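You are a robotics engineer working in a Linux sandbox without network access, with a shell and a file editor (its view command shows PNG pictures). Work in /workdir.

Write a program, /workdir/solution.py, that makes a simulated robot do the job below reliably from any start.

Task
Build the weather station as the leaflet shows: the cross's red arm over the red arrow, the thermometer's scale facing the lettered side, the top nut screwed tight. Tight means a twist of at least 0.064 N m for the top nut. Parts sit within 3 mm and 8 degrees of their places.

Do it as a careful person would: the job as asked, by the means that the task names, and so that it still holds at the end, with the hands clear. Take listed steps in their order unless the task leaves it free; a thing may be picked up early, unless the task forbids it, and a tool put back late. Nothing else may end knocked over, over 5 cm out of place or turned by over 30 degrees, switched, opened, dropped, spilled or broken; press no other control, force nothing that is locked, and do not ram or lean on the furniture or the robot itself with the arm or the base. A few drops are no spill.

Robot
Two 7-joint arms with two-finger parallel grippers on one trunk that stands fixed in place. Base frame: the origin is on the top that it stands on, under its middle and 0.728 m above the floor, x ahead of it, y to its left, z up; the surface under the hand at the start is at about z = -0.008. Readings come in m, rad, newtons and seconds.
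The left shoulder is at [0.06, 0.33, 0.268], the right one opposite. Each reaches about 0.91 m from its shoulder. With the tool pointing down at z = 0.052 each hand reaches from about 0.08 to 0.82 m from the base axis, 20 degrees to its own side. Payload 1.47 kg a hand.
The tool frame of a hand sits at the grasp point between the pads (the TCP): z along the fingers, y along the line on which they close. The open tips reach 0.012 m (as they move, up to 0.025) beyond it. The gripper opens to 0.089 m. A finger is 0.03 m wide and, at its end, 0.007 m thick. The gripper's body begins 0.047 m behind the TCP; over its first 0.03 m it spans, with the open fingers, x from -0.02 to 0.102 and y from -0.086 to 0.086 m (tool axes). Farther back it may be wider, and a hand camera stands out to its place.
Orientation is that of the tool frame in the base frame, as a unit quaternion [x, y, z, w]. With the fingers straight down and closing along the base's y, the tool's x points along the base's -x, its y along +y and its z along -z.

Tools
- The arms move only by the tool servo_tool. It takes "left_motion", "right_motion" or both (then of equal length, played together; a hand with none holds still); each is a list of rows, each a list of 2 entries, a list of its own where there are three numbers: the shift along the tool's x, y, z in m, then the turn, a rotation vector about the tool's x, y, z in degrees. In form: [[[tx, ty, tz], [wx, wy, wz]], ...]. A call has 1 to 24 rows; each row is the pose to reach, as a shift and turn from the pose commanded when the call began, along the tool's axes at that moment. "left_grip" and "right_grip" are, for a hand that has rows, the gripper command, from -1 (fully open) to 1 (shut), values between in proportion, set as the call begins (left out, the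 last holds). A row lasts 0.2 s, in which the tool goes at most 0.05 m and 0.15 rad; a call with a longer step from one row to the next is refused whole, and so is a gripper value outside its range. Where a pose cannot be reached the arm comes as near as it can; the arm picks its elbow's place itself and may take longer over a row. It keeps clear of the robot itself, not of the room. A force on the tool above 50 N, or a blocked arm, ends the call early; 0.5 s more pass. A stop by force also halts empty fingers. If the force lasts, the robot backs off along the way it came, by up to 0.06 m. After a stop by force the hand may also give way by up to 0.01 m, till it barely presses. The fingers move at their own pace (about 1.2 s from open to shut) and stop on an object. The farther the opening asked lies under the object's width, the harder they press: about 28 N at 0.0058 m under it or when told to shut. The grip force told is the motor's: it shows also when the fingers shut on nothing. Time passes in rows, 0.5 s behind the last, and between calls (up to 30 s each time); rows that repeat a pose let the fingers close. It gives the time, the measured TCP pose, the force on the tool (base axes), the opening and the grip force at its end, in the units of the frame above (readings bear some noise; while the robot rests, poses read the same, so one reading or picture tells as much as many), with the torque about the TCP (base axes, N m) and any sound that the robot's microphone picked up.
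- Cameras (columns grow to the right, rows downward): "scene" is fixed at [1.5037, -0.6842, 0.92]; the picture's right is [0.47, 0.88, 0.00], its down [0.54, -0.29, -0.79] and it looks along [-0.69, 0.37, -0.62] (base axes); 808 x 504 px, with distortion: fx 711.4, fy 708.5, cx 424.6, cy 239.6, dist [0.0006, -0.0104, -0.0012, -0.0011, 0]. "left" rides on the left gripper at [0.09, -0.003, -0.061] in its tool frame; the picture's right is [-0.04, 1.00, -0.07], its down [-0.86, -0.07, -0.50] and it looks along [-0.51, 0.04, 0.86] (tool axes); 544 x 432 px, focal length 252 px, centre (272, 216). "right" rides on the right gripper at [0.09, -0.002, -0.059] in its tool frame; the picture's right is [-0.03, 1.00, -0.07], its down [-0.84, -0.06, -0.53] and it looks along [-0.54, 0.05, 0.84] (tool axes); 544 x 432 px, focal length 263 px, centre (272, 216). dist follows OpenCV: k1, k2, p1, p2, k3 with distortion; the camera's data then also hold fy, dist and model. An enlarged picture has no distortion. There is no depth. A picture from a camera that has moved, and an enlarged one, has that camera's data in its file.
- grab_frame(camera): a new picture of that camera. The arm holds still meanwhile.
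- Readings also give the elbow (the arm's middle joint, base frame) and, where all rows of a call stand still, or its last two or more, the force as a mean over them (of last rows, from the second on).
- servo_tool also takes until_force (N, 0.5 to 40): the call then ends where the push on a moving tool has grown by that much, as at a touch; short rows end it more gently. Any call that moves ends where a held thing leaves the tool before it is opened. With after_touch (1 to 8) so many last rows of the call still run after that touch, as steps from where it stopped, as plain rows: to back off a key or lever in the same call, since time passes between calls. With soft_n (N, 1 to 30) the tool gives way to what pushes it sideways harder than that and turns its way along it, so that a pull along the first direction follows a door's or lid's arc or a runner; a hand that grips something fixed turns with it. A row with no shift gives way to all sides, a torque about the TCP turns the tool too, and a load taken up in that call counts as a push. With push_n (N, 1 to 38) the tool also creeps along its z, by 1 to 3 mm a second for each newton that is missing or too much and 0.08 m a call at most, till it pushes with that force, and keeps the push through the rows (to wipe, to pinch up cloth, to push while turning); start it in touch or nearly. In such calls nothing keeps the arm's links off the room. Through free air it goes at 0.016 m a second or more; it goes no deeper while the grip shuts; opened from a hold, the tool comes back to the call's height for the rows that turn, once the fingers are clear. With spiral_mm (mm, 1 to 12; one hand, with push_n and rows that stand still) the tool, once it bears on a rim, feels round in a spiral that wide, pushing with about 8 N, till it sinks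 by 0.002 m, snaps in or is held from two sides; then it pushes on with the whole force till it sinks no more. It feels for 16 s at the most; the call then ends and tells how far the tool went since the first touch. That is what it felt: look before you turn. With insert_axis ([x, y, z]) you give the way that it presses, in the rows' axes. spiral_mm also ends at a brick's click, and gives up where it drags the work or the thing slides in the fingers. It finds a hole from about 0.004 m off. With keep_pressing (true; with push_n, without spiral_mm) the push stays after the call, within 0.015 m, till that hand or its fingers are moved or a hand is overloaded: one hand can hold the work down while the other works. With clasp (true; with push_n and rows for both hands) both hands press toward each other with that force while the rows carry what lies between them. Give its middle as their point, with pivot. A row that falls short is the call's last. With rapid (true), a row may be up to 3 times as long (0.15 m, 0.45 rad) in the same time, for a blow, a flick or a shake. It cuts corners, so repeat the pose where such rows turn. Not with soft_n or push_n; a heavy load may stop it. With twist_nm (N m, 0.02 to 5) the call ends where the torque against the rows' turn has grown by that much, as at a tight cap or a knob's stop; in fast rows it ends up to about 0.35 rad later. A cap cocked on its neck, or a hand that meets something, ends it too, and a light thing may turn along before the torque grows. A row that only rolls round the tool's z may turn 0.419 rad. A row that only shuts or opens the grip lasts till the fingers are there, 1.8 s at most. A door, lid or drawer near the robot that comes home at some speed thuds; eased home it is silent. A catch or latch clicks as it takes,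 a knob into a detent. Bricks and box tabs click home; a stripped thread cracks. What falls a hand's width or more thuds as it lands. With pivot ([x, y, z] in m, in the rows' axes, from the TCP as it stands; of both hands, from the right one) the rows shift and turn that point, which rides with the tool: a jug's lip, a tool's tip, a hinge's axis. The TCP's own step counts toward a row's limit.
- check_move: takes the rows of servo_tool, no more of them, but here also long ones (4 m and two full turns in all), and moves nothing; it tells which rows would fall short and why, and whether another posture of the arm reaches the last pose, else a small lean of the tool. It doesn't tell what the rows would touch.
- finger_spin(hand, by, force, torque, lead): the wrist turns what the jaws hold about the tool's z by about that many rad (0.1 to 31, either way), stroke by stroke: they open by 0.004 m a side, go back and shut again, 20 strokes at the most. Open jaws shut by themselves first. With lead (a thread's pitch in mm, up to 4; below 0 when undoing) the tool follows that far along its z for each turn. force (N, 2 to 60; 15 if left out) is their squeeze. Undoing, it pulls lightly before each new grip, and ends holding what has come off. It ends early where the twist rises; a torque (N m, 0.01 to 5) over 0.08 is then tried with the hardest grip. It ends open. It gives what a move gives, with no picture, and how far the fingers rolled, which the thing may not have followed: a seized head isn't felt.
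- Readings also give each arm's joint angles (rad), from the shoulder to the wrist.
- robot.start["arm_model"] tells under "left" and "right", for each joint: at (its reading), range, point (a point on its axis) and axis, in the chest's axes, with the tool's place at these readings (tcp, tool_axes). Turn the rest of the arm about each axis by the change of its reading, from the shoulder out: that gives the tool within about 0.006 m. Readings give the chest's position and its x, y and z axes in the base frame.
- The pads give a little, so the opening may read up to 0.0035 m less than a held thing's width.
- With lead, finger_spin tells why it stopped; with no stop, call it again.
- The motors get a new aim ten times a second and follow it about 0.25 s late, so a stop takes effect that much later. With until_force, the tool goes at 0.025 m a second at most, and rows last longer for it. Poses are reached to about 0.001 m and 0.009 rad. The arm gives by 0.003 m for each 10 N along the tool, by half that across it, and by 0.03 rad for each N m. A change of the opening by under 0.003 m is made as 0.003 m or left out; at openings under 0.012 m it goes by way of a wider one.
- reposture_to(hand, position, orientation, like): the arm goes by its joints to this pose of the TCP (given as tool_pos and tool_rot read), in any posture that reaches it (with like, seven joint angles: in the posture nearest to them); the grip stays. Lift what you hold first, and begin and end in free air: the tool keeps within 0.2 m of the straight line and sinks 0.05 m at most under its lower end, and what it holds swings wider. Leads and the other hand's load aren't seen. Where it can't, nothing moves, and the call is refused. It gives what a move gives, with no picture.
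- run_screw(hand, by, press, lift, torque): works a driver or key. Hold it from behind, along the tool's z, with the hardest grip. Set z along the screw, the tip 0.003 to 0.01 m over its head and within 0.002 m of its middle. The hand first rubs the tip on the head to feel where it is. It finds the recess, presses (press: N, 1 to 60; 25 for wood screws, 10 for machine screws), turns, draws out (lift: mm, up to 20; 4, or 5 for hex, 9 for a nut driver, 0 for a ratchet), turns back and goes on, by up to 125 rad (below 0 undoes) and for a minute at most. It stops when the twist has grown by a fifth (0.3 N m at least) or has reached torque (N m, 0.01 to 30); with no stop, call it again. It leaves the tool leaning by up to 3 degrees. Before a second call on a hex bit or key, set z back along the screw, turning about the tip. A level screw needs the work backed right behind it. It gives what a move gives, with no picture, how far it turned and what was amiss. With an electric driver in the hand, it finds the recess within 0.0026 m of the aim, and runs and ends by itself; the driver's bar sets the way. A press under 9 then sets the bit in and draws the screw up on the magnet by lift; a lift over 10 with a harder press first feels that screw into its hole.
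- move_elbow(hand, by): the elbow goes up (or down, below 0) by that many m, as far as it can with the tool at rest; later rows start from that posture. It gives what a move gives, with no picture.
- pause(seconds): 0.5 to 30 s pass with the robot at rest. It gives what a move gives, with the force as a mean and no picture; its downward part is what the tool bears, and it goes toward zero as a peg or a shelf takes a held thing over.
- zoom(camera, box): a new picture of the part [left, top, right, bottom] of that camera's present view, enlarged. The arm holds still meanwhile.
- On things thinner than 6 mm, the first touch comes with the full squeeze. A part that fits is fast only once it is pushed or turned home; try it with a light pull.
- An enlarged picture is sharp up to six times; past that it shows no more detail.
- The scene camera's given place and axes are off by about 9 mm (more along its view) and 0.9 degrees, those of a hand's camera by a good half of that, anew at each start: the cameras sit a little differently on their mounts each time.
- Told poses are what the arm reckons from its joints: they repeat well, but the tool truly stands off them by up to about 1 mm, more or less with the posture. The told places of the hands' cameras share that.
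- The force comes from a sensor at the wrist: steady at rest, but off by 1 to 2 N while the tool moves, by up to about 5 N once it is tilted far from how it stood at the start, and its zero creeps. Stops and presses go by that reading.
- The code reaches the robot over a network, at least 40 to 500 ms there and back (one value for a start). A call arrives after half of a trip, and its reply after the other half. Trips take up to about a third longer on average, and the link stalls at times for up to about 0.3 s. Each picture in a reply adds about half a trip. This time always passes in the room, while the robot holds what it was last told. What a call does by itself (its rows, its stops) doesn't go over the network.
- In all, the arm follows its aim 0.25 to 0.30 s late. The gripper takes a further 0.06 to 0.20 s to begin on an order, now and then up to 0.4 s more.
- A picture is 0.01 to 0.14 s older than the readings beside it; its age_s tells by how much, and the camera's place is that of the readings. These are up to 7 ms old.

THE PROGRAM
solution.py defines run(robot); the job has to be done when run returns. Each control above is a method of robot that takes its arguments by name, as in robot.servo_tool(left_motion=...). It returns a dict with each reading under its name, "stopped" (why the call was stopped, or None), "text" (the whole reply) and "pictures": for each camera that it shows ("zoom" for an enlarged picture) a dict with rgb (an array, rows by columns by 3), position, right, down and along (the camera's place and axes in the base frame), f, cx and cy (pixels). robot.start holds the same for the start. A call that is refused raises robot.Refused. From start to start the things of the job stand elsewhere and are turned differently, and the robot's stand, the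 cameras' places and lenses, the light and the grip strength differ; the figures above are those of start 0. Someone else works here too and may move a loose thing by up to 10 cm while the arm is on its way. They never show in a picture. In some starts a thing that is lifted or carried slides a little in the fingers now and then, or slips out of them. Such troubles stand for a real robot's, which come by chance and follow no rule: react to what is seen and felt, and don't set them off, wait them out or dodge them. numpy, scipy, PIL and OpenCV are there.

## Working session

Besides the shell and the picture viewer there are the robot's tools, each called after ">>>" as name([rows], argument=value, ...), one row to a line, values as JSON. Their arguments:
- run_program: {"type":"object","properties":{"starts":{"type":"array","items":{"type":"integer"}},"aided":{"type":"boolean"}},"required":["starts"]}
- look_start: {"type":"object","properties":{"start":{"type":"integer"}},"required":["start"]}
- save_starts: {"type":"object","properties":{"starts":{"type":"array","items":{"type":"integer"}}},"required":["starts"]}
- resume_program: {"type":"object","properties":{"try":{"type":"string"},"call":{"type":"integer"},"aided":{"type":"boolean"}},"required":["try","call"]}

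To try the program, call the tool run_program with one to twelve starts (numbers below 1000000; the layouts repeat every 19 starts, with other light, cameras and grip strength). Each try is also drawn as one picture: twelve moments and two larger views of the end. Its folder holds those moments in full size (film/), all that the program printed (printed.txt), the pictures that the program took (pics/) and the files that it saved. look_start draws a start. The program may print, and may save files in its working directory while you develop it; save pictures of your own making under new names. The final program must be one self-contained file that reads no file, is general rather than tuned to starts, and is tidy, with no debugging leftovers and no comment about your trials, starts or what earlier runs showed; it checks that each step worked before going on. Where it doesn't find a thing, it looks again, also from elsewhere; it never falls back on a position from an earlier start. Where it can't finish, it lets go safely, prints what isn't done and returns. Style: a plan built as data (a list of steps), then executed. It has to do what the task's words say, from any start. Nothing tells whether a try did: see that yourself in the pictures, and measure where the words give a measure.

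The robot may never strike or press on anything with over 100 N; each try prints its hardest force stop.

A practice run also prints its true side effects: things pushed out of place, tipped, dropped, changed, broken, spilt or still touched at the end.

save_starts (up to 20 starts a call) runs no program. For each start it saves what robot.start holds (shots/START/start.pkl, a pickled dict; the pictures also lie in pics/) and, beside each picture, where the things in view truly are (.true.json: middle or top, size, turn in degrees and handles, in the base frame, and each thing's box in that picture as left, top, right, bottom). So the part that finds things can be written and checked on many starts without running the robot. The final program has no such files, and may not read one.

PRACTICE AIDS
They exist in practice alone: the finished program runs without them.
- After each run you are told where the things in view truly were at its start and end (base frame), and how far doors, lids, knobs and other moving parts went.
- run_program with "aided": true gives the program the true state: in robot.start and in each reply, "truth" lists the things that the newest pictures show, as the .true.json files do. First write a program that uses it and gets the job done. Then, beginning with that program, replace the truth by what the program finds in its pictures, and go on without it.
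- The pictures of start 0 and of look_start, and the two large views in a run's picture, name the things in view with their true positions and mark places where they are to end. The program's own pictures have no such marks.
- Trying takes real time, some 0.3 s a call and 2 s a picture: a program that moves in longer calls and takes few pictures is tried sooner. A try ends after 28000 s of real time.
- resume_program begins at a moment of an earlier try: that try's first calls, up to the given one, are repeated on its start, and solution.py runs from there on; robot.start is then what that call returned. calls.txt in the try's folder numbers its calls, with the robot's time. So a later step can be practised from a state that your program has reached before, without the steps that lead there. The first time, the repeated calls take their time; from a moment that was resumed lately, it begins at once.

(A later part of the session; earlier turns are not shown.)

```bash
cd /workdir; cat src/30_vision.py
```

```text
# ---------------------------------------------------------------------------
# Seeing: colours propose a place, a shape's outline locks on, its edges are fitted.
# A "body" is a (shape, pose) pair.
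# ---------------------------------------------------------------------------

# Hue range in degrees and least saturation, with the work board taken as neutral grey.
HUES = {"red": (-18, 20, 0.45), "orange": (3, 29, 0.55), "amber": (19, 43, 0.5), "yellow": (30, 60, 0.52),
        "green": (75, 160, 0.2), "blue": (195, 245, 0.3)}
MATT_SHARE = 0.6    # so much of a surface shows its colour at least; the rest may shine
DIRECTIONS = 8


def ramp(values, low, high):
    return np.clip((values - low) / (high - low), 0, 1)


def by_score(item):
    return item[0]


@dataclass
class Camera:
    name: str
    picture: dict
    correction: np.ndarray = field(default_factory=lambda: np.eye(4))
    grey: np.ndarray = None


@dataclass
class View:
    """A picture without distortion. `told` is the camera's pose as the robot gives it."""
    rgb: np.ndarray
    camera: Camera
    told: np.ndarray
    focal: np.ndarray
    centre: np.ndarray
    limbs: list = field(default_factory=list)

    @classmethod
    def of(cls, picture, camera, limbs=()):
        told = shift(picture["position"])
        left, _, right = np.linalg.svd(np.column_stack([picture[axis] for axis in ("right", "down", "along")]))
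        told[:3, :3] = left @ right
        return cls(picture["rgb"], camera, told, np.full(2, float(picture["f"])),
                   np.array([picture["cx"], picture["cy"]]) - 0.5, list(limbs))

    @property
    def eye(self):
        return self.told @ self.camera.correction

    @property
    def size(self):
        return np.array(self.rgb.shape[1::-1])

    def project(self, points):
        seen = (points - origin(self.eye)) @ self.eye[:3, :3]
        return self.centre + self.focal * seen[..., :2] / np.maximum(seen[..., 2:], 1e-3)

    def lands(self, pixel, height):
        """Where the ray through a pixel meets the level plane at this height."""
        ray = self.eye[:3, :3] @ np.append((pixel - self.centre) / self.focal, 1)
        return origin(self.eye) + ray * (height - origin(self.eye)[2]) / ray[2]

    def grain(self, point):
        """The metres that one pixel covers at a point."""
        return max((point - origin(self.eye)) @ self.eye[:3, 2], 0.02) / self.focal[0]

    def holds(self, pixels, border=1):
        return ((pixels >= border) & (pixels <= self.size - 1 - border)).all(-1)

    def shows(self, points, bodies, border=1):
        seen = self.holds(self.project(points), border)
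        for shape, pose in bodies:
            seen[seen] = ~shape.hides(pose, origin(self.eye), points[seen])
        for shape, pose in self.limbs:
            seen[seen] = ~shape.hides(pose, origin(self.eye), points[seen], 0.7 * MM)
        return seen

    def patch(self, points, border, grain):
        """The part round some points, no finer than the grain, with a border in metres."""
        pixels, own = self.project(points), self.grain(points.mean(0))
        low = np.clip(np.floor(pixels.min(0) - border / own), 0, self.size - 16).astype(int)
        high = np.clip(np.ceil(pixels.max(0) + border / own), low + 16, self.size).astype(int)
        size = np.maximum(np.round((high - low) * min(own / grain, 1)), 4).astype(int)
        rgb = cv2.resize(self.rgb[low[1]:high[1], low[0]:high[0]].astype(np.float32), tuple(size),
                         interpolation=cv2.INTER_AREA)
        scale = size / (high - low)
        return replace(self, rgb=rgb, focal=self.focal * scale, centre=(self.centre - low + 0.5) * scale - 0.5)

    @cached_property
    def tone(self):
        return np.log(self.rgb.astype(np.float32) + 25)

    @cached_property
    def hsv(self):
        grey = self.camera.grey if self.camera.grey is not None else np.full(3, 100)
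        return cv2.cvtColor((self.rgb / grey).astype(np.float32), cv2.COLOR_RGB2HSV)

    def likeness(self, colour):
        """For each pixel, from 0 to 1, how well it has the named colour."""
        if colour == "striped":
            tone = cv2.GaussianBlur(self.tone[..., 0], (0, 0), 0.7)
            return ramp(cv2.morphologyEx(tone, cv2.MORPH_BLACKHAT, np.ones((5, 5))), 0.04, 0.12)
        hue, saturation, value = np.moveaxis(self.hsv, -1, 0)
        if colour == "black":
            return ramp(value, 0.72, 0.5) * ramp(saturation * value, 0.25, 0.15)
        if colour == "white":
            return ramp(value, 0.8, 1.2) * ramp(saturation, 0.35, 0.2)
        low, high, vivid = HUES[colour]
        off = abs(wrap(hue - (low + high) / 2)) - (high - low) / 2
        return ramp(off, 4, -3) * ramp(saturation, vivid - 0.1, vivid + 0.08) * ramp(value, 0.15, 0.3)

    @cached_property
    def contours(self):
        """For each direction a map of the edges across it, then for each a map of the dark lines."""
        tone = cv2.GaussianBlur(self.tone, (0, 0), 0.6)
        du, dv = (cv2.Sobel(tone, -1, i, 1 - i, scale=1 / 8) for i in (1, 0))
        duu, duv, dvv = (cv2.Sobel(tone[..., 0], -1, i, 2 - i, scale=1 / 4) for i in (2, 1, 0))
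        angles = np.arange(DIRECTIONS) * np.pi / DIRECTIONS
        turns = np.column_stack([np.cos(angles), np.sin(angles)]).astype(np.float32)
        edges = np.array([norm(c * du + s * dv, axis=-1) for c, s in turns])
        lines = np.array([c * c * duu + 2 * c * s * duv + s * s * dvv for c, s in turns])
        maps = [ramp(layers - 1.5 * abs(np.roll(layers, DIRECTIONS // 2, 0)), 0.005, full)
                for layers, full in ((edges, 0.06), (lines, 0.04))]
        return np.array([cv2.GaussianBlur(0.7 * cv2.dilate(layer, np.ones((3, 3))) + 0.3 * layer, (0, 0), 0.6)
                         for layer in np.concatenate(maps)])


def outline(shape, pose, view, bodies):
    """The shape's visible edge points: their indices, their pixels and the edges' normals there."""
    sight = unit(apply_one(inv(pose), origin(view.eye)) - shape.edge)
    left, right = (shape.left * sight).sum(1), (shape.right * sight).sum(1)
    facing = np.where(shape.kind == CURVE, left * right < 0, np.maximum(left, right) > 0.1)
    index = np.flatnonzero(facing & (abs((shape.along * sight).sum(1)) < 0.96))
    index = index[view.shows(apply(pose, shape.edge[index]), bodies if shape.clear else [(shape, pose), *bodies])]
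    pixels = view.project(apply(pose, shape.edge[index]))
    along = unit(view.project(apply(pose, shape.edge[index] + shape.along[index] * 1e-4)) - pixels)
    return index, pixels, along[:, ::-1] * (1, -1)


def visible_skin(shape, pose, view, bodies):
    """The indices of the shape's visible surface points, and how squarely each is seen."""
    facing = (shape.normal * unit(apply_one(inv(pose), origin(view.eye)) - shape.skin)).sum(1)
    index = np.flatnonzero(facing > 0.15)
    index = index[view.shows(apply(pose, shape.skin[index]), [(shape, pose), *bodies])]
    return index, facing[index]


def lock_on(shape, guesses, view, bodies, span, grain):
    """Slides each guessed pose over the picture by up to the span. Gives (score, pose), best first."""
    patch = view.patch(apply(np.array(guesses), shape.corners).reshape(-1, 3), span + 6 * grain, grain)
    steps = round(span / patch.grain(apply_one(guesses[0], shape.middle)))
    colours = sorted(set(shape.colour) - {""})
    layers = np.concatenate([patch.contours] + [patch.likeness(colour)[None] for colour in colours])
    windows = np.lib.stride_tricks.sliding_window_view(
        np.pad(layers, ((0, 0), (steps, steps), (steps, steps))), (2 * steps + 1,) * 2, (1, 2))

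    def mean(layer, pixels, weights):
        u, v = np.round(pixels).astype(int).T
        return np.tensordot(weights / (weights.sum() + 3), windows[layer, v, u], 1)

    found = []
    for pose in guesses:
        index, pixels, normals = outline(shape, pose, patch, bodies)
        direction = np.round(heading(normals) * DIRECTIONS / 180).astype(int) % DIRECTIONS
        rarity = np.sqrt(len(index) / DIRECTIONS / np.bincount(direction)[direction])
        score = mean(direction + DIRECTIONS * (shape.kind[index] == LINE), pixels, rarity)
        if colours:
            index, facing = visible_skin(shape, pose, patch, bodies)
            pixels = patch.project(apply(pose, shape.skin[index]))
            shares = [np.minimum(mean(2 * DIRECTIONS + i, pixels[own], facing[own]) / MATT_SHARE, 1)
                      for i, colour in enumerate(colours) if facing[own := shape.colour[index] == colour].sum() > 3]
            score = np.sqrt(score * np.mean(shares or [0], axis=0))
        v, u = np.unravel_index(score.argmax(), score.shape)
        middle = apply_one(pose, shape.middle)
        moved = patch.lands(patch.project(middle) + (u - steps, v - steps), middle[2])
        found.append((float(score.max()), shift(moved - middle) @ pose))
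    return sorted(found, key=by_score, reverse=True)


def agreement(shape, pose, view, bodies):
    """From 0 to 1, how well the picture shows the shape at just this pose."""
    return lock_on(shape, [pose], view, bodies, 0, max(0.4 * MM, shape.radius / 150))[0][0]


def match_edges(shape, pose, view, bodies, reach):
    """Looks across each visible edge, up to the reach, for its counterpart in the picture."""
    patch = view.patch(apply(pose, shape.corners), 3 * reach, reach / 5)
    grain = patch.grain(apply_one(pose, shape.middle))
    index, pixels, normals = outline(shape, pose, patch, bodies)
    if len(index) < 6:
        return None
    steps = max(round(2 * reach / grain), 3)
    offsets = np.arange(-steps - 5, steps + 6) / 2
    across = pixels[:, None] + normals[:, None] * offsets[:, None]
    profile = 0
    for side in (-1, 0, 1):
        spots = (across + side * normals[:, None, ::-1] * (1, -1)).astype(np.float32)
        profile = profile + cv2.remap(patch.tone, spots, None, cv2.INTER_LINEAR, borderMode=cv2.BORDER_REPLICATE) / 3
    edge = norm(gaussian_filter1d(profile, 1.6, axis=1, order=1), axis=2)
    line = 2 * gaussian_filter1d(profile[..., 0], 2.2, axis=1, order=2)
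    response = np.where((shape.kind[index] == LINE)[:, None], line, edge)
    before, here, after = response[:, 4:-6], response[:, 5:-5], response[:, 6:-4]
    peaks = np.where((here > before) & (here >= after) & (here > 0), here, 0)
    best = (np.sqrt(peaks) * np.exp(-0.8 * (offsets[5:-5] / offsets[-6]) ** 2)).argmax(1)
    before, here, after, peak = (a[np.arange(len(index)), best] for a in (before, here, after, peaks))
    offset = offsets[5 + best] + np.clip(0.25 * (before - after) / np.minimum(before - 2 * here + after, -1e-9), -1, 1)
    weight = ramp(peak, 0.003, 0.02) * patch.holds(pixels, steps / 2 + 2)
    return patch, shape.edge[index], pixels + normals * offset[:, None], normals * grain, weight


def fit(shape, views, place, count, bodies, reaches, trust=15, poses=None):
    """Finds the numbers x, each of unit spread, for which place(x, view) lays the shape on its edges.
    A view weighs as much as `trust` edge points. The poses tell where each view shows the shape."""
    x = np.zeros(count)
    poses = poses or [place(x, view) for view in views]
    for reach in reaches:
        matches = [(view, match) for view, pose in zip(views, poses)
                   if (match := match_edges(shape, pose, view, bodies, reach))]
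        if not matches:
            break

        def misses(trial):
            return np.concatenate([((patch.project(apply(place(trial, view), points)) - pixels) * normals).sum(1)
                                   for view, (patch, points, pixels, normals, _) in matches])

        noise = np.concatenate([np.maximum(0.12 * MM, 0.5 * norm(match[3], axis=1)) for _, match in matches])
        weights = np.concatenate([match[4] * min(1, trust / len(match[4])) for _, match in matches]) / noise ** 2
        miss = misses(x)
        slopes = np.column_stack([(misses(x + 1e-3 * step) - miss) / 1e-3 for step in np.eye(count)])
        step = np.zeros(count)
        for scale in (3, 0.6, 0.4, 0.25, 0.15, 0.15):
            robust = weights / (1 + ((miss + slopes @ step) / np.maximum(scale * reach, noise)) ** 2)
            step = -np.linalg.solve(slopes.T * robust @ slopes + np.eye(count), slopes.T * robust @ miss + x)
        x = x + step
        poses = [place(x, view) for view in views]
    return x


def refine(shape, guess, views, bodies, spread, reaches, axes=None, seen_at=None):
    """Fits a pose near the guess. The spread allows three shifts (m) and three turns (degrees)
    along and about the given axes, else those of the base frame through the shape's middle."""
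    axes = shift(apply_one(guess, shape.middle)) if axes is None else axes
    spread = np.append(spread[:3], np.radians(spread[3:]))
    within = inv(axes) @ guess

    def place(x, _=None):
        return axes @ nudge(x * spread) @ within

    return place(fit(shape, views, place, 6, bodies, reaches, poses=None if seen_at is None else [seen_at] * len(views)))


def blobs(view, colour, radius, height, centre, extent):
    """Points at this height, within the extent of the centre, that show a spot of the colour; best first."""
    pitch = max(2 * MM, radius / 6)
    line = np.arange(-extent, extent, pitch)
    grid = np.dstack([*np.meshgrid(line + centre[0], line + centre[1]), np.full((len(line),) * 2, height)])
    grain = view.grain(np.append(centre[:2], height))
    patch = view.patch(grid[::4, ::4].reshape(-1, 3), 0.02, 0.6 * MM if colour == "striped" else max(grain, MM))
    likeness = cv2.blur(patch.likeness(colour), (3, 3))
    plan = cv2.remap(likeness, patch.project(grid).astype(np.float32), None, cv2.INTER_LINEAR)
    spots = cv2.GaussianBlur(plan, (0, 0), 0.6 * radius / pitch) - 0.6 * cv2.GaussianBlur(plan, (0, 0), 2 * radius / pitch)
    peaks = (spots == maximum_filter(spots, round(2 * radius / pitch))) & (spots > 0.03)
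    return grid[peaks][np.argsort(-spots[peaks])]
```

```bash
cd /workdir && cat src/40_arm.py; cat dev/sv.py; cat dev/rec.py; cat dev/lg.sh dev/ed.py
```

```text
# ---------------------------------------------------------------------------
# The arms: gripper geometry, kinematics and moves.
# ---------------------------------------------------------------------------

FULL_OPENING = 0.0888
AMPLE = 0.04
DOWNWARD = turn(X, 180)
WORK_SWIVEL, REST_SWIVEL = -0.25, -0.55


class Trouble(Exception):
    """Something did not work out; the step can be tried again."""


def tip_reach(opening):
    """How far the finger tips stand beyond the TCP."""
    return np.sqrt(0.055 ** 2 - (opening / 2 - 0.009) ** 2) - 0.030


def gripper_boxes(opening):
    """The gripper's half with y >= 0, as boxes of (x, y, z) ranges in the tool frame."""
    half, tip = opening / 2 / MM, tip_reach(opening) / MM
    return MM * np.array([
        [(-16, 16), (half, half + 7), (tip - 42, tip)],
        [(-8, 8), (half + 7, half + 12), (tip - 42, tip - 8)],
        [(-15, 15), (half, half + 20), (tip - 55, tip - 42)],
        [(-15, 15), (min(half, 20), min(half + 48, 86)), (-80, tip - 55)],
        [(-20, 28), (0, 50), (-80, -47)],
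        [(-37, 37), (0, 50), (-160, -80)],
        [(-56, -30), (0, 16), (-120, -80)],
        [(28, 110), (0, 14), (-100, -63)]])


@lru_cache(maxsize=None)
def gripper_shape(opening):
    """The gripper as far as it can stand in a camera's way."""
    return Shape([("", block(*box / MM) * (1, side, 1)) for box in gripper_boxes(opening)[:6] for side in (-1, 1)])


@dataclass
class Balls:
    """The links of an arm as far as they stand in a camera's way."""
    balls: np.ndarray

    def hides(self, pose, eye, points, swell):
        rays, centres = points - eye, apply(pose, self.balls[:, :3]) - eye
        share = np.clip(rays @ centres.T / (rays ** 2).sum(1, keepdims=True), 0, 1)
        return (norm(share[..., None] * rays[:, None] - centres, axis=2) < self.balls[:, 3] + swell).any(1)


def box_gaps(tools, boxes, balls):
    """For each tool pose, the least distance from its boxes, mirrored in y, to the balls (x, y, z, radius)."""
    low, high = boxes[..., 0].min(0) - AMPLE, boxes[..., 1].max(0) + AMPLE
    middles, halves = boxes.mean(2), np.ptp(boxes, axis=2) / 2
    bounds = apply(tools, block((low[0], high[0]), (-high[1], high[1]), (low[2], high[2]))).reshape(-1, 3)
    balls = balls[((balls[:, :3] + balls[:, 3:] > bounds.min(0)) & (balls[:, :3] - balls[:, 3:] < bounds.max(0))).all(1)]
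    centres, radii = balls[:, :3].T.copy(), balls[:, 3]
    gaps = np.full(len(tools), AMPLE)
    for i, tool in enumerate(tools):
        points = tool[:3, :3].T @ (centres - origin(tool)[:, None])
        points[1] = abs(points[1])
        near = ((points + radii > low[:, None]) & (points - radii < high[:, None])).all(0)
        if near.any():
            outside = abs(points[:, None, near] - middles.T[..., None]) - halves.T[..., None]
            distance = np.sqrt((np.maximum(outside, 0) ** 2).sum(0)) + np.minimum(outside.max(0), 0)
            gaps[i] = min(AMPLE, (distance.min(0) - radii[near]).min())
    return gaps


def ball_gaps(links, balls):
    """For each set of link balls, the least distance to the other balls."""
    tall = balls[balls[:, 2] + balls[:, 3] > links[..., 2].min() - 0.11]
    tall = tall[np.unique(np.round(tall / 0.015), axis=0, return_index=True)[1]]
    gaps = cdist(links.reshape(-1, 4)[:, :3], tall[:, :3]) - tall[:, 3]
    return (gaps.min(1).reshape(links.shape[:-1]) - links[..., 3]).min(-1)


def as_balls(points, radius=0.0):
    return np.column_stack([points, np.full(len(points), radius)])


class Link:
    """The robot's controls, with its newest readings."""

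    def __init__(self, robot):
        self.robot, self.readings = robot, dict(robot.start)

    def call(self, control, **arguments):
        try:
            reply = getattr(self.robot, control)(**arguments)
        except self.robot.Refused as refusal:
            raise Trouble(f"{control} was refused: {refusal}") from refusal
        self.readings.update(reply)
        return reply


class Arm:
    def __init__(self, link, side):
        self.link, self.side = link, side
        start = link.readings
        model, chest = start["arm_model"][side], shift(start["chest position"])
        chest[:3, :3] = np.transpose(start["chest axes"])
        self.at, self.limits = np.array(model["at"]), np.array(model["range"])
        self.pivots, self.axes = apply(chest, model["point"]), unit(np.array(model["axis"]) @ chest[:3, :3].T)
        self.model_tool = chest @ shift(model["tcp"])
        self.model_tool[:3, :3] = chest[:3, :3] @ np.transpose(model["tool_axes"])
        self.shoulder = self.pivots[0]
        self.roll_sense = -np.sign(self.axes[6] @ self.model_tool[:3, 2])
        self.rest = self.from_polar((28 * np.sign(self.shoulder[1]), 0.29, 0.42, 0, 0, 0))
        self.column = np.array([(*self.shoulder[:2], z, radius) for z, radius in (
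            (0, 0.068), (0.05, 0.052), (0.09, 0.052), (0.13, 0.052), (0.17, 0.056), (0.22, 0.07), (0.268, 0.085))])
        self.at_rest = np.vstack([self.column, self.link_balls(self.postures(self.rest[None], REST_SWIVEL)[0])[0],
                                  as_balls(apply(self.rest, [(0.02, 0, -0.07)]), 0.115)])
        self.camera = Camera(side, start["pictures"][side])
        self.mount = inv(self.tool) @ View.of(self.camera.picture, self.camera).told
        self.board = None
        self.lag = np.eye(4)
        self.load, self.grip, self.held = None, None, None

    @property
    def tool(self):
        pose = shift(self.link.readings[f"{self.side}_tool_pos"])
        pose[:3, :3] = Rotation.from_quat(self.link.readings[f"{self.side}_tool_rot"]).as_matrix()
        return pose

    @property
    def opening(self):
        return self.link.readings[f"{self.side}_grip_width"]

    @property
    def joints(self):
        return np.array(self.link.readings[f"{self.side}_joint angles"])

    def reluctance(self, point):
        """A cost for working at a point with this arm rather than with the other."""
        return 8 * ((point - self.shoulder)[:2] ** 2).sum() + 0.5 * (self.board is None)

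    def chain(self, joints):
        """For a stack of joint angles: the tool poses, and each joint's pivot and axis."""
        pose = np.eye(4)
        pivots, axes = [], []
        for pivot, axis, angle in zip(self.pivots, self.axes, (joints - self.at).T):
            pose = pose @ shift(pivot) @ twist(np.multiply.outer(angle, axis)) @ shift(-pivot)
            pivots.append(apply_one(pose, pivot))
            axes.append(pose[:, :3, :3] @ axis)
        return pose @ self.model_tool, np.stack(pivots, 1), np.stack(axes, 1)

    def nearer(self, joints, tools, free):
        """The joint angles after the least change of the free ones toward the tool poses, and the miss before it."""
        reached, pivots, axes = self.chain(joints)
        error = np.hstack([origin(tools) - origin(reached), 0.3 * rotvec_of(tools @ inv(reached))])
        slopes = np.concatenate([np.cross(axes, origin(reached)[:, None] - pivots), 0.3 * axes], 2) * free[:, None]
        step = np.linalg.solve(slopes @ slopes.swapaxes(1, 2) + 1e-4 * np.eye(7), slopes @ error[..., None])[..., 0]
        return joints + step / np.maximum(1, abs(step).max(1, keepdims=True) / 0.5), norm(error, axis=1)

    def postures(self, tools, swivel=WORK_SWIVEL):
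        """Elbow-up joint angles for a stack of tool poses, with the third joint at the swivel, and their ease:
        how far they are from stretch and joint limits, where 0 is at a limit and 1 is fit for work."""
        polar = self.to_polar(tools)
        joints = np.tile([0, 0.2, 0, 1.6, 0, 1.2, 0], (len(tools), 1))
        joints[:, 0] = np.radians(polar[:, 0]) * np.sign(self.axes[0, 2]) - swivel
        joints[:, 2] = swivel
        joints[:, 6] = np.radians(polar[:, 3]) * self.roll_sense
        for _ in range(12):
            joints, miss = self.nearer(joints, tools, np.arange(7) != 2)
        ease = np.min([(0.645 - norm(self.chain(joints)[1][:, 5] - self.shoulder, axis=1)) / 0.012,
                       self.leeway(joints) / 0.25,
                       (1.6 - abs(joints[:, 4])) / 0.3,
                       (joints[:, 5] + 0.25) / 0.25], axis=0)
        return joints, np.where(miss < 0.002, ease, -1)

    def leeway(self, joints):
        return np.minimum(joints - self.limits[:, 0], self.limits[:, 1] - joints).min(-1)

    def drift(self, joints, tools):
        """The joint angles that the arm picks by itself through the tool poses, from each of a stack of postures."""
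        track = []
        for tool in tools:
            for _ in range(2):
                joints = self.nearer(joints, tool, np.ones(7))[0]
            track.append(joints)
        return np.stack(track, 1)

    def housing(self, joints):
        """The ball round the housing that stands out sideways from the shoulder."""
        outward = self.chain(joints)[2][:, 1] * np.sign(self.axes[0, 2])
        return as_balls(self.shoulder + 0.075 * outward, 0.058)[:, None]

    def link_balls(self, joints):
        """Balls (x, y, z, radius) that fill the cranked upper arm, the forearm and the wrist."""
        tools, pivots, _ = self.chain(joints)
        crank = self.housing(joints)[:, 0, :3] - self.shoulder
        upper_arm, forearm = unit(pivots[:, 2] - self.shoulder), unit(pivots[:, 5] - pivots[:, 3])
        knots = [self.shoulder + 1.2 * crank + 0.03 * upper_arm, self.shoulder + crank + 0.1 * upper_arm,
                 self.shoulder + 0.2 * upper_arm, pivots[:, 2], pivots[:, 3], pivots[:, 3] + 0.14 * forearm,
                 pivots[:, 5], apply_one(tools, (0, 0, -0.247)), apply_one(tools, (0, 0, -0.16))]
        counts, radii = (2, 3, 2, 1, 3, 4, 2, 3), (0.058, 0.058, 0.055, 0.06, 0.06, 0.05, 0.05, 0.042)
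        return np.stack([as_balls(a + share * (b - a), radius)
                         for a, b, count, radius in zip(knots, knots[1:], counts, radii)
                         for share in np.arange(1, count + 1) / count], 1)

    def to_polar(self, tools):
        """Tool poses as bearing and distance from the shoulder, height, roll and two leans (degrees, m)."""
        offset = origin(tools) - self.shoulder
        bearing = heading(offset)
        local = turn(Z, -bearing) @ tools
        axis = np.cross(-Z, local[..., :3, 2])
        tilt = unit(axis) * np.arccos(np.clip(-local[..., 2:3, 2], -1, 1))
        roll = heading((twist(-tilt) @ local)[..., :3, 0])
        return np.stack([bearing, norm(offset[..., :2], axis=-1), origin(tools)[..., 2], roll,
                         *np.moveaxis(np.degrees(tilt[..., :2]), -1, 0)], -1)

    def from_polar(self, polar):
        bearing, distance, height, roll, *tilt = np.moveaxis(np.asarray(polar, float), -1, 0)
        level = 0 * height
        return (shift(self.shoulder * (1, 1, 0)) @ turn(Z, bearing) @ shift(np.stack([distance, level, height], -1))
                @ twist(np.radians(np.stack([*tilt, level], -1))) @ turn(Z, roll) @ DOWNWARD)

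    def swing(self, goal, height, distance):
        """Poses round the shoulder from the tool's own to the goal, crossing at this height and distance."""
        start, end = self.to_polar(self.tool), self.to_polar(goal)
        start[3] += 360 * np.round((np.degrees(self.joints[6]) * self.roll_sense - start[3]) / 360)
        corners = np.array([start, start, end, end])
        corners[1:3, 1] = np.minimum(corners[1:3, 1], distance)
        corners[1:3, 2] = np.maximum(corners[1:3, 2], height)
        dense = self.from_polar(np.concatenate([np.linspace(a, b, 200) for a, b in zip(corners, corners[1:])]))
        steps = inv(dense[:-1]) @ dense[1:]
        rows = np.cumsum(np.maximum(norm(origin(steps), axis=1) / 0.03, norm(rotvec_of(steps), axis=1) / 0.11))
        return dense[1 + np.searchsorted(rows, np.linspace(0, rows[-1], int(rows[-1]) + 2)[1:] - 1e-9)]

    def servo(self, poses, opening=None, **options):
        """Takes the tool through the poses, one for each row. Gives the reason for a stop, or None.
        Rows count from the pose last commanded, which the tool misses by a small lag."""
        steps = inv(self.tool @ self.lag) @ np.asarray(poses)
        rows = [[origin(step).tolist(), np.degrees(rotvec_of(step)).tolist()] for step in steps]
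        options[f"{self.side}_motion"] = rows
        if opening is not None:
            options[f"{self.side}_grip"] = float(np.clip(1 - 2 * opening / FULL_OPENING, -1, 1))
        stopped = self.link.call("servo_tool", **options)["stopped"]
        trust = 0 if stopped else 0.8 * ramp(norm(origin(steps[-1])), 0.1, 0)
        self.lag = blend(np.eye(4), inv(self.tool) @ poses[-1], trust)
        return stopped

    def reposture(self, tool, swivel):
        self.link.call("reposture_to", hand=self.side, position=origin(tool).tolist(),
                       orientation=Rotation.from_matrix(tool[:3, :3]).as_quat().tolist(),
                       like=self.postures(tool[None], swivel)[0][0].tolist())

    def swivel_to(self, swivel):
        """Swings the elbow round, in steps so small that the tool stays where it is."""
        tool, now = self.tool, self.joints[2]
        for angle in np.linspace(now, swivel, 1 + int(np.ceil(abs(swivel - now) / 0.35)))[1:]:
            self.reposture(tool, angle)

    def follow(self, poses):
        """Moves through free air, and comes to rest at the last pose."""
        for part in np.array_split(poses, -(-len(poses) // 20)):
            stopped = self.servo([*part, part[-1], part[-1]])
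            if stopped or norm(origin(self.tool) - origin(part[-1])) > 8 * MM:
                raise Trouble(f"the {self.side} arm did not get through: {stopped}")

    def line(self, goal, stride):
        """Poses from the one last commanded straight to the goal, a stride apart at most."""
        start = self.tool @ self.lag
        between = inv(start) @ goal
        count = int(max(norm(origin(between)) / stride, norm(rotvec_of(between)) / 0.1)) + 1
        return blend(start, goal, np.arange(1, count + 1) / count)

    def glide(self, goal, stride=0.02):
        self.follow(self.line(goal, stride))

    def feel(self, goal, force, stride=1.5 * MM):
        """Goes straight for the goal until something pushes back. Tells whether it was stopped."""
        poses = self.line(goal, stride)
        return any(self.servo(part, until_force=force) for part in np.array_split(poses, -(-len(poses) // 24)))

    def approach(self, goal):
        """Goes gently to a goal among things, where nothing should be in the way."""
        if self.feel(goal, 5, 4 * MM):
            raise Trouble(f"the {self.side} hand met something")

    def set_opening(self, opening):
        self.servo([self.tool @ self.lag], opening)

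    def holds(self, grip):
        return abs(self.opening - grip.opening(-1)) < 3 * MM and self.link.readings[f"{self.side}_gripper_force"] > 4


"""survey test on the 010 panoramas and recorded runs"""
import sys,glob; from lay import *
import rec
def sources(pats):
    for pat in pats:
        for d in sorted(glob.glob('/workdir/runs/'+pat)):
            tag=d.split('/')[-1].replace('_start','s')
            if tag.startswith('010'):
                r=pickle.load(open(d+'/survey.pkl','rb')); yield tag,r['start'],[p for _,p in r['tiles']],r['scene']['truth']+r['start']['truth']; continue
            Rr=pickle.load(open(d+'/rec_000.pkl','rb')); z=[rec.unpack(x[2]) for x in Rr if x[0]=='zoom'][:9]
            yield tag,rec.unpack(Rr[0][2]),[x['pictures']['zoom'] for x in z],[t for x in Rr[:30] if not isinstance(x[2],str) for t in x[2].get('truth',[])]
def setup(start,tiles,T):
    r=R(); r.start=start; b=Builder(r); v=pano(dict(start=start,tiles=[(0,t) for t in tiles]))
    f=b.site.search(b.things['base'],v,np.array([.45,0,0]),.7)
    b.things['base'].pose=b.things['board'].pose=levelled(f[0][1]); b.site.rebase(b.eyes.calibrate([v],BASE+BOARD,(.009,.9),(.02,2)))
    tb=[t for t in T if t['name']==TN['base']]; off=np.array(tb[0]['centre'])-b.things['base'].middle if tb else 0
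    return b,v,off,f[0][0]
if __name__=='__main__':
  for tag,start,tiles,T in sources(sys.argv[1].split(',')):
    t0=time.time(); b,v,off,sc=setup(start,tiles,T); o=[f'base{sc:.2f}']
    for th in list(b.things.values()):
        if th.pose is None and (len(sys.argv)<3 or th.name in sys.argv[2:]):
            f=b.site.search(th,v,origin(b.site.base)-BASE_HEIGHT*Z,.65)
            def good(p): return any(norm((apply_one(p,th.shape.middle)+off-t['centre'])[:2])<(.035 if th.name in('leaflet','rotor') else .02) for t in T if t['name']==TN[th.name])
            o.append(th.name[:3]+' '.join(f'{s:.2f}'[1:]+('' if good(p) else 'X') for s,p in f[:2]))
            if f and good(f[0][1]):
                b.note(th,f[0][1])
                if th.name=='thermometer': o[-1]+='/%d'%b.eyes.scale_side(th,v)
                if th.name=='leaflet':
                    t=[t for t in T if t['name']=='leaflet'][0]; o[-1]+=str(((apply_one(th.pose,th.shape.middle*Z)+off-t['centre'])*1e3).round().astype(int))
    print(tag,*o,f'{time.time()-t0:.0f}s')
"""dev wrapper: logs and records a run of ws.py"""
import sys,io,os,time,pickle,traceback,contextlib,importlib.util,shutil,copy
import numpy as np, cv2
from numpy.linalg import inv,norm
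TN={'mast':'mast','cross':'direction cross','vane':'wind vane','rotor':'wind cup rotor','tube':'rain tube','funnel':'rain funnel','thermometer':'thermometer','nut':'top nut','lower spacer':'spacer','upper spacer':'spacer','leaflet':'leaflet','base':'weather station base'}
def load_ws(path):
    spec=importlib.util.spec_from_file_location('ws',path); m=importlib.util.module_from_spec(spec); sys.modules['ws']=m; spec.loader.exec_module(m); return m
def pack(r):
    r=dict(r); r['pictures']={k:{**p,'rgb':cv2.imencode('.png',p['rgb'],[cv2.IMWRITE_PNG_COMPRESSION,1])[1]} for k,p in r.get('pictures',{}).items()}; return r
def unpack(r):
    r=dict(r); r['pictures']={k:{**p,'rgb':cv2.imdecode(p['rgb'],1)} for k,p in r.get('pictures',{}).items()}; return r
class Tap:
    def __init__(s,robot):
        s.robot=robot; s.start=robot.start; s.Refused=robot.Refused; s.n=0
        s.buf=[('start',{},pack(robot.start))]; s.k=0
    def flush(s):
        pickle.dump(s.buf,open(f'rec_{s.k:03d}.pkl','wb')); s.k+=1; s.buf=[]
    def __getattr__(s,name):
        def f(**kw):
            s.n+=1
            try: r=getattr(s.robot,name)(**kw)
            except s.Refused as e:
                s.buf.append((name,kw,str(e))); raise
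            s.buf.append((name,kw,pack(r)))
            if len(s.buf)>=80: s.flush()
            return r
        return f
class End(BaseException): pass
def records(d):
    import glob
    return [x for f in sorted(glob.glob(d+'/rec_*.pkl')) for x in pickle.load(open(f,'rb'))]
class Replay:
    class Refused(Exception): pass
    def __init__(s,d,stop=None):
        s.R=records(d); s.start=unpack(s.R[0][2]); s.n=0; s.stop=stop or len(s.R)-1
    def __getattr__(s,name):
        def f(**kw):
            if s.n>=s.stop: raise End()
            s.n+=1; nm,k,r=s.R[s.n]
            if nm!=name: print('DIVERGED',s.n,nm,name); raise End()
            if isinstance(r,str): raise s.Refused(r)
            return unpack(r)
        return f
def instrument(ws,robot,cases=None):
    S=dict(b=None,t0=time.process_time(),truth={})
    def P(*a):
        if S.get('offs'): print('      touches',*S.pop('offs'))
        print(f'[{robot.n:4d} t{S["b"].link.readings["time"]:.0f} c{time.process_time()-S["t0"]:.0f}]',*a,flush=True)
    def mm(v): return '('+' '.join(f'{x*1e3:.1f}' for x in v)+')'
    def dg(T): return '('+' '.join(f'{x:.1f}' for x in np.degrees(ws.rotvec_of(T)))+')'
    def err(thing,pose):
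        c=ws.apply_one(pose,thing.shape.middle); T=[t for t in S['b'].link.readings.get('truth',[]) if t['name']==TN.get(thing.name)]
        if not T: return ''
        t=min(T,key=lambda t:norm(c-t['centre'])); tc=np.array(t['centre'])
        if thing.name=='rotor': tc=tc-.013*ws.turn(ws.Z,t['yaw'])[:3,0]; c=ws.apply_one(pose,(0,0,.014))
        return f'ERR{mm(c-tc)} yaw{ws.wrap(ws.heading(pose[:3,0])-t["yaw"],thing.kind.period or .01):.0f} tilt{ws.lean(pose):.0f}/{t["tilt"]}'
    def hook(cls,name,after,before=None):
        if not hasattr(cls,name): return
        o=getattr(cls,name)
        def f(self,*a,**k):
            if before: before(self,*a,**k)
            r=o(self,*a,**k)
            if after: after(r,self,*a,**k)
            return r
        setattr(cls,name,f)
    def call(r,self,control,**k):
        if (r.get('stopped') and not(S.get('seat') is not None and any(a.load for a in S['b'].arms) and 'as much as was asked' in r['stopped'])) or control=='finger_spin' or 'sound' in r.get('text',''):
            h='left' if 'left_motion' in k or k.get('hand')=='left' else 'right'
            P('  ',control,{a:b for a,b in k.items() if a in('until_force','push_n')},(r['stopped'] or '').split(';')[0].split('): ')[-1].replace('the force on the tool changed by as much as was asked','touch')[:70],r.get(h+'_tool_pos'),r.get(h+'_ft_force'),[l[-70:] for l in r['text'].split('\n') if 'since the first' in l or 'rolled' in l or 'sound' in l or 'heard' in l])
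    hook(ws.Link,'call',call)
    hook(ws.Builder,'__init__',lambda r,self,*a:S.update(b=self))
    hook(ws.Site,'search',lambda r,self,th,v,*a,**k:P('search',th.name,v.camera.name,[f'{s:.2f} {mm(ws.origin(p))} l{ws.lean(p):.0f}' for s,p in r[:3]]))
    hook(ws.Eyes,'calibrate',lambda r,self,v,*a:P('calib',v[0].camera.name,mm(ws.origin(v[0].camera.correction)),dg(v[0].camera.correction),v[0].camera.grey,mm(ws.origin(r)),err(self.site.things['base'],r)))
    hook(ws.Eyes,'track',lambda r,self,th,g,v,*a,**k:P('track',th.name,f'{r[0]:.2f}',mm(ws.origin(r[1])-ws.origin(g)),dg(r[1]@inv(g)),err(th,r[1])))
    hook(ws.Eyes,'track_load',lambda r,self,arm,*a:P('load',arm.load.name,f'{r[0]:.2f}',mm(ws.origin(r[1])-ws.origin(arm.held)),dg(r[1]@inv(arm.held)),err(arm.load,arm.tool@r[1]),'w',arm.opening,self.link.readings[arm.side+'_gripper_force']))
    hook(ws.Eyes,'track_socket',lambda r,self,th,*a:P('socket',th.name,mm(ws.origin(r)-ws.origin(th.pose)),dg(r@inv(th.pose)),err(th,r)))
    hook(ws.Eyes,'track_seated',lambda r,self,th,seat,*a:P('seated',th.name,f'{r[0]:.2f}',mm(ws.origin(r[1])-ws.origin(seat)),dg(r[1]@inv(seat)),err(th,r[1])))
    hook(ws.Arm,'swivel_to',lambda r,a,s:S['q'][2]!=s and P('swivel',a.side,S['q'][[0,2]],a.joints[[0,2]],mm(ws.origin(a.tool)-S['p'])),lambda a,s:S.update(q=a.joints,p=ws.origin(a.tool)))
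    hook(ws.Eyes,'scale_side',lambda r,self,*a:P('scale',r))
    hook(ws.Site,'plan_transfer',lambda r,self,th,*a,**k:P('plan',th.name,r and (r[0].side,r[0].to_polar(th.pose@r[1]).round(2).tolist(),round(r[2],3))))
    hook(ws.Builder,'aim',lambda r,self,arm,step:S.update(seat=r[0],way=step.way),lambda *a:S.update(seat=None))
    def sv(r,arm,poses,*a,**k):
        if arm.load and S.get('seat') is not None:
            o=inv(S['seat'])@arm.tool@arm.held; d=ws.origin(o); dt=ws.turn(ws.Z,-ws.heading((inv(S['seat'])@arm.tool)[:3,0]))[:3,:3]@d
            if d[2]-S['way']<.02 and norm(d[:2])<.01 and (r or S.get('all')): S.setdefault('offs',[]).append(mm([*dt[:2],d[2]-S['way']])+('' if r else 'f' if k else 't'))
    hook(ws.Arm,'servo',sv)
    def snap(self,step):
        P('=== step',step.part)
        if isinstance(robot,Tap):
            st=dict(things={n:dict(t.__dict__,kind=None) for n,t in self.things.items()},cams={c.name:(c.correction,c.grey) for c in [self.eyes.scene]+[a.camera for a in self.arms]},
              arms={a.side:(a.board,a.load and a.load.name,a.held,a.load and a.load.kind.grips.index(a.grip)) for a in self.arms},readings={k:v for k,v in self.link.readings.items() if k!='pictures'},start=pack(S['start']))
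            pickle.dump(st,open(f'state_{robot.n+S.get("n0",0):04d}.pkl','wb'))
    hook(ws.Builder,'carry_out',None,snap)
    S['P']=P; S['hook']=hook
    return S
def restore(ws,S,robot,path):
    st=pickle.load(open(path,'rb')); now=robot.start; robot.start=S['start']=unpack(st['start']); S['n0']=int(path[-8:-4])
    b=ws.Builder(robot); b.link.readings.update(st['readings'])
    for n,d in st['things'].items():
        if n not in b.things: b.note(b.things[n[:-7]],d['pose'])
    for n,d in st['things'].items(): b.things[n].__dict__.update({k:v for k,v in d.items() if k!='kind'})
    for c in [b.eyes.scene]+[a.camera for a in b.arms]: c.correction,c.grey=st['cams'][c.name]
    for a in b.arms: a.board,l,a.held,g=st['arms'][a.side]; a.load=l and b.things[l]; a.grip=l and a.load.kind.grips[g]
    b.survey=lambda:None
    ws.PLAN[:]=[s for s in ws.PLAN if not b.things[s.part].fitted]
    return b
def run(robot,state=None,patch=None):
    shutil.copy('/workdir/ws.py','ws_used.py'); ws=load_ws('ws_used.py'); tap=Tap(robot)
    with open('out.txt','w') as f, contextlib.redirect_stdout(f):
        S=instrument(ws,tap); S['start']=robot.start
        if patch: patch(ws,S)
        try:
            if state: restore(ws,S,tap,state).build()
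            else: ws.run(tap)
        except End: pass
        except Exception: traceback.print_exc(file=f)
        finally: tap.flush()
    L=open('out.txt').read().split('\n')
    print(sum('in its place.' in l for l in L),'placed;',sum('Trouble' in l for l in L),'troubles;',L[-2][:150])
#!/bin/bash
# lg.sh RUN [from-regex] [n]
sed -e "s/servo_tool //; s/ [a-z0-9 (]*hand): the force on the tool changed by as much as was asked/ touch/" /workdir/runs/$1/out.txt | awk -v p="${2:-.}" '$0~p{f=1} f' | head -${3:-200} | cut -c1-330
def sub(path,a,b):
    path='/workdir/src/'+[f for f in __import__('os').listdir('/workdir/src') if path in f][0] if '/' not in path else path
    s=open(path).read(); assert s.count(a)==1,(path,a,s.count(a)); open(path,'w').write(s.replace(a,b))
def between(path,a,b,new):
    path='/workdir/src/'+[f for f in __import__('os').listdir('/workdir/src') if path in f][0]
    s=open(path).read(); assert s.count(a)==1,(a,s.count(a)); i=s.index(a); j=s.index(b,i+1) if b else len(s); open(path,'w').write(s[:i]+new+s[j:])
```

```bash
cd /workdir && sed -n 95,170p src/20_shapes.py; cat dev/lay.py
```

```text
    def hides(self, pose, eye, points, swell=-0.3 * MM):
        """Which of the points lie inside or behind this shape, seen from the eye."""
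        hidden = np.zeros(len(points), bool)
        back = inv(pose)
        eye, points = apply_one(back, eye), apply(back, points)
        near = norm(np.cross(unit(points - eye), self.middle - eye), axis=1) < self.radius + 2 * MM
        if near.any():
            at_point = points[near] @ self.planes[:, :3].T + self.planes[:, 3] - swell
            at_eye = self.planes[:, :3] @ eye + self.planes[:, 3] - swell
            crossing = at_point / (at_point - at_eye + 1e-15)
            enter = np.where(at_point > 0, np.where(at_eye < 0, crossing, 2), 0)
            leave = np.where((at_point <= 0) & (at_eye > 0), crossing, 1)
            hidden[near] = (np.maximum.reduceat(enter, self.first_plane, 1)
                            < np.minimum.reduceat(leave, self.first_plane, 1)).any(1)
        return hidden


def bored(radius, height):
    """The two mouths of the bore that takes the mast's rod."""
    return [(circle(radius, height, sides=16), Z, None), (circle(radius, 0, sides=16), -Z, None)]


def cross_shape():
    arm = [block((13, 43), (-3, 3), (0, 5)), lathe((10.1, 0), (10.1, 4.4), x=51.3, sides=16)]
    solids = [("white", block((-13, 13), (-13, 13), (0, 16)))]
    solids += [("red" if angle == 90 else "white", apply(turn(Z, angle), piece))
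               for angle in (0, 90, 180, 270) for piece in arm]
    return Shape(solids, [(rectangle((-6.5, 6.5), (-6.5, 6.5), z), side, None) for z, side in ((16, Z), (0, -Z))])


def rotor_shape():
    dome = lathe(*[(14 * np.cos(a), 14 * np.sin(a)) for a in np.radians((0, 22, 45, 68, 88))], sides=16)
    arm = [block((11, 40), (-2, 2), (9.7, 14.8)), apply(shift((53, 2, 13.8)) @ turn(X, 90), dome)]
    solids = [lathe((12, 0), (12, 16))] + [apply(turn(Z, angle), piece) for angle in (0, 120, 240) for piece in arm]
    return Shape([("yellow", solid) for solid in solids], bored(4.5, 16))


def leaflet_shape():
    face = shift((0, -96, 3)) @ turn(X, 60)
    picture = apply(face, rectangle((47, 194), (24, 71), 0))
    return Shape([("", apply(face, block((-210, 210), (0, 303), (-3, 0))))], [(picture, face[:3, 2], "green")])


BASE = Shape([("green", block((-140, 140), (-45, 45), (-28, 0)))],
             [(circle(20.65, 0, x=-105), Z, None),
              (rectangle((-6.55, 6.55), (-6.55, 6.55), 0), Z, None),
              (rectangle((89.4, 120.6), (-4.55, 4.55), 0), Z, None),
              (np.array([(-10, 20.3, 0), (10, 20.3, 0), (0, 42.3, 0)]), Z, "red")])
BOARD = Shape([("", block((-400, 400), (-180, 140), (-37, -28)))])
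LEAFLET = leaflet_shape()
MAST = Shape([("", block((-5.8, 5.8), (-5.8, 5.8), (0, 75.4))), ("", lathe((11.9, 58.4), (11.9, 59.3), (11.2, 60))),
              ("", lathe((4, 76), (4, 148), (3.15, 150), sides=24))], [(circle(11.2, 60), Z, None)])
MAST_HOLDER = Shape([("amber", block((-25, 25), (-25, 25), (-4, 15.5)))])
CROSS = cross_shape()
SPACER = Shape([("black", lathe((9, 0), (9, 16)))], bored(4.5, 16))
VANE = Shape([("red", lathe((12, 0), (12, 16))),
              ("red", block((-47, 47), (-2.3, 2.3), (6, 10))),
              ("red", fin(((-66, 0), (-66, 26), (-42, 12), (-42, 0)), 3)),
              ("red", fin(((44, 0), (44, 14), (67, 7)), 3))], bored(4.5, 16))
ROTOR = rotor_shape()
NUT = Shape([("blue", lathe((13.05, 0), (13.05, 14.7), (11.9, 16), sides=12))],
            [(circle(11.9, 16, sides=12), Z, None), (circle(13.05, 14.7, sides=12), Z, None),
             (circle(4, 0, sides=16), -Z, None)])
TUBE = Shape([("", lathe((20, 0), (20, 75)))], [(circle(17, 75), Z, None)],
             [circle(20.1, z) for z in range(26, 67, 8)], clear=True)
FUNNEL = Shape([("blue", lathe((18, 9.5), (27.4, 21), (27.4, 31))), ("blue", lathe((16.4, 0), (16.4, 10)))],
               [(circle(25.4, 31), Z, None)])
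THERMOMETER = Shape([("orange", block((-15, 15), (-4, 4), (0, 90)))],
                    [(apply(turn(X, 90), rectangle((-15, 15), (0, 90), 4)), -Y, "white")])
THERMOMETER_HOLDER = Shape([("amber", block((-30, 30), (-18, 18), (-4, 13)))])


"""true layouts 0..18 as Sites (offline planning tests)"""
import re,ast
from vt import *
class R: pass
def layouts():
    out=[];
    for l in open('/workdir/dev/all.txt'):
        if l[0]!=' ': out.append([]); continue
        m=re.match(r'\s+(.*?) (\[.*?\]) (\[.*?\]) (\S+) (\S+)',l)
        if m and 'shirt' not in l: out[-1].append((m[1],np.array(eval(m[2])),np.array(eval(m[3])),float(m[4]),float(m[5])))
    return out[:19]
LAY=layouts()
def site_for(s):
    r=R(); r.start=pickle.load(open(f'/workdir/shots/{s}/start.pkl','rb')); b=Builder(r); T=b.things
    for n,c,size,yaw,tilt in LAY[s]:
        k=next((k for k,v in TN.items() if v==n and T[k].pose is None),None)
        if not k: continue
        P=shift(c)@turn(Z,yaw)@turn(X,tilt if tilt>30 else 0)@shift(-np.array([.013,0,.014]) if k=='rotor' else -T[k].shape.middle*(0,0,1))
        b.note(T[k],P)
    T['board'].pose=T['base'].pose
    for k in('mast holder','thermometer holder'): T[k].pose=shift(origin(T[k].pose)-origin(T['base'].pose))@T['base'].pose
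    return b
```

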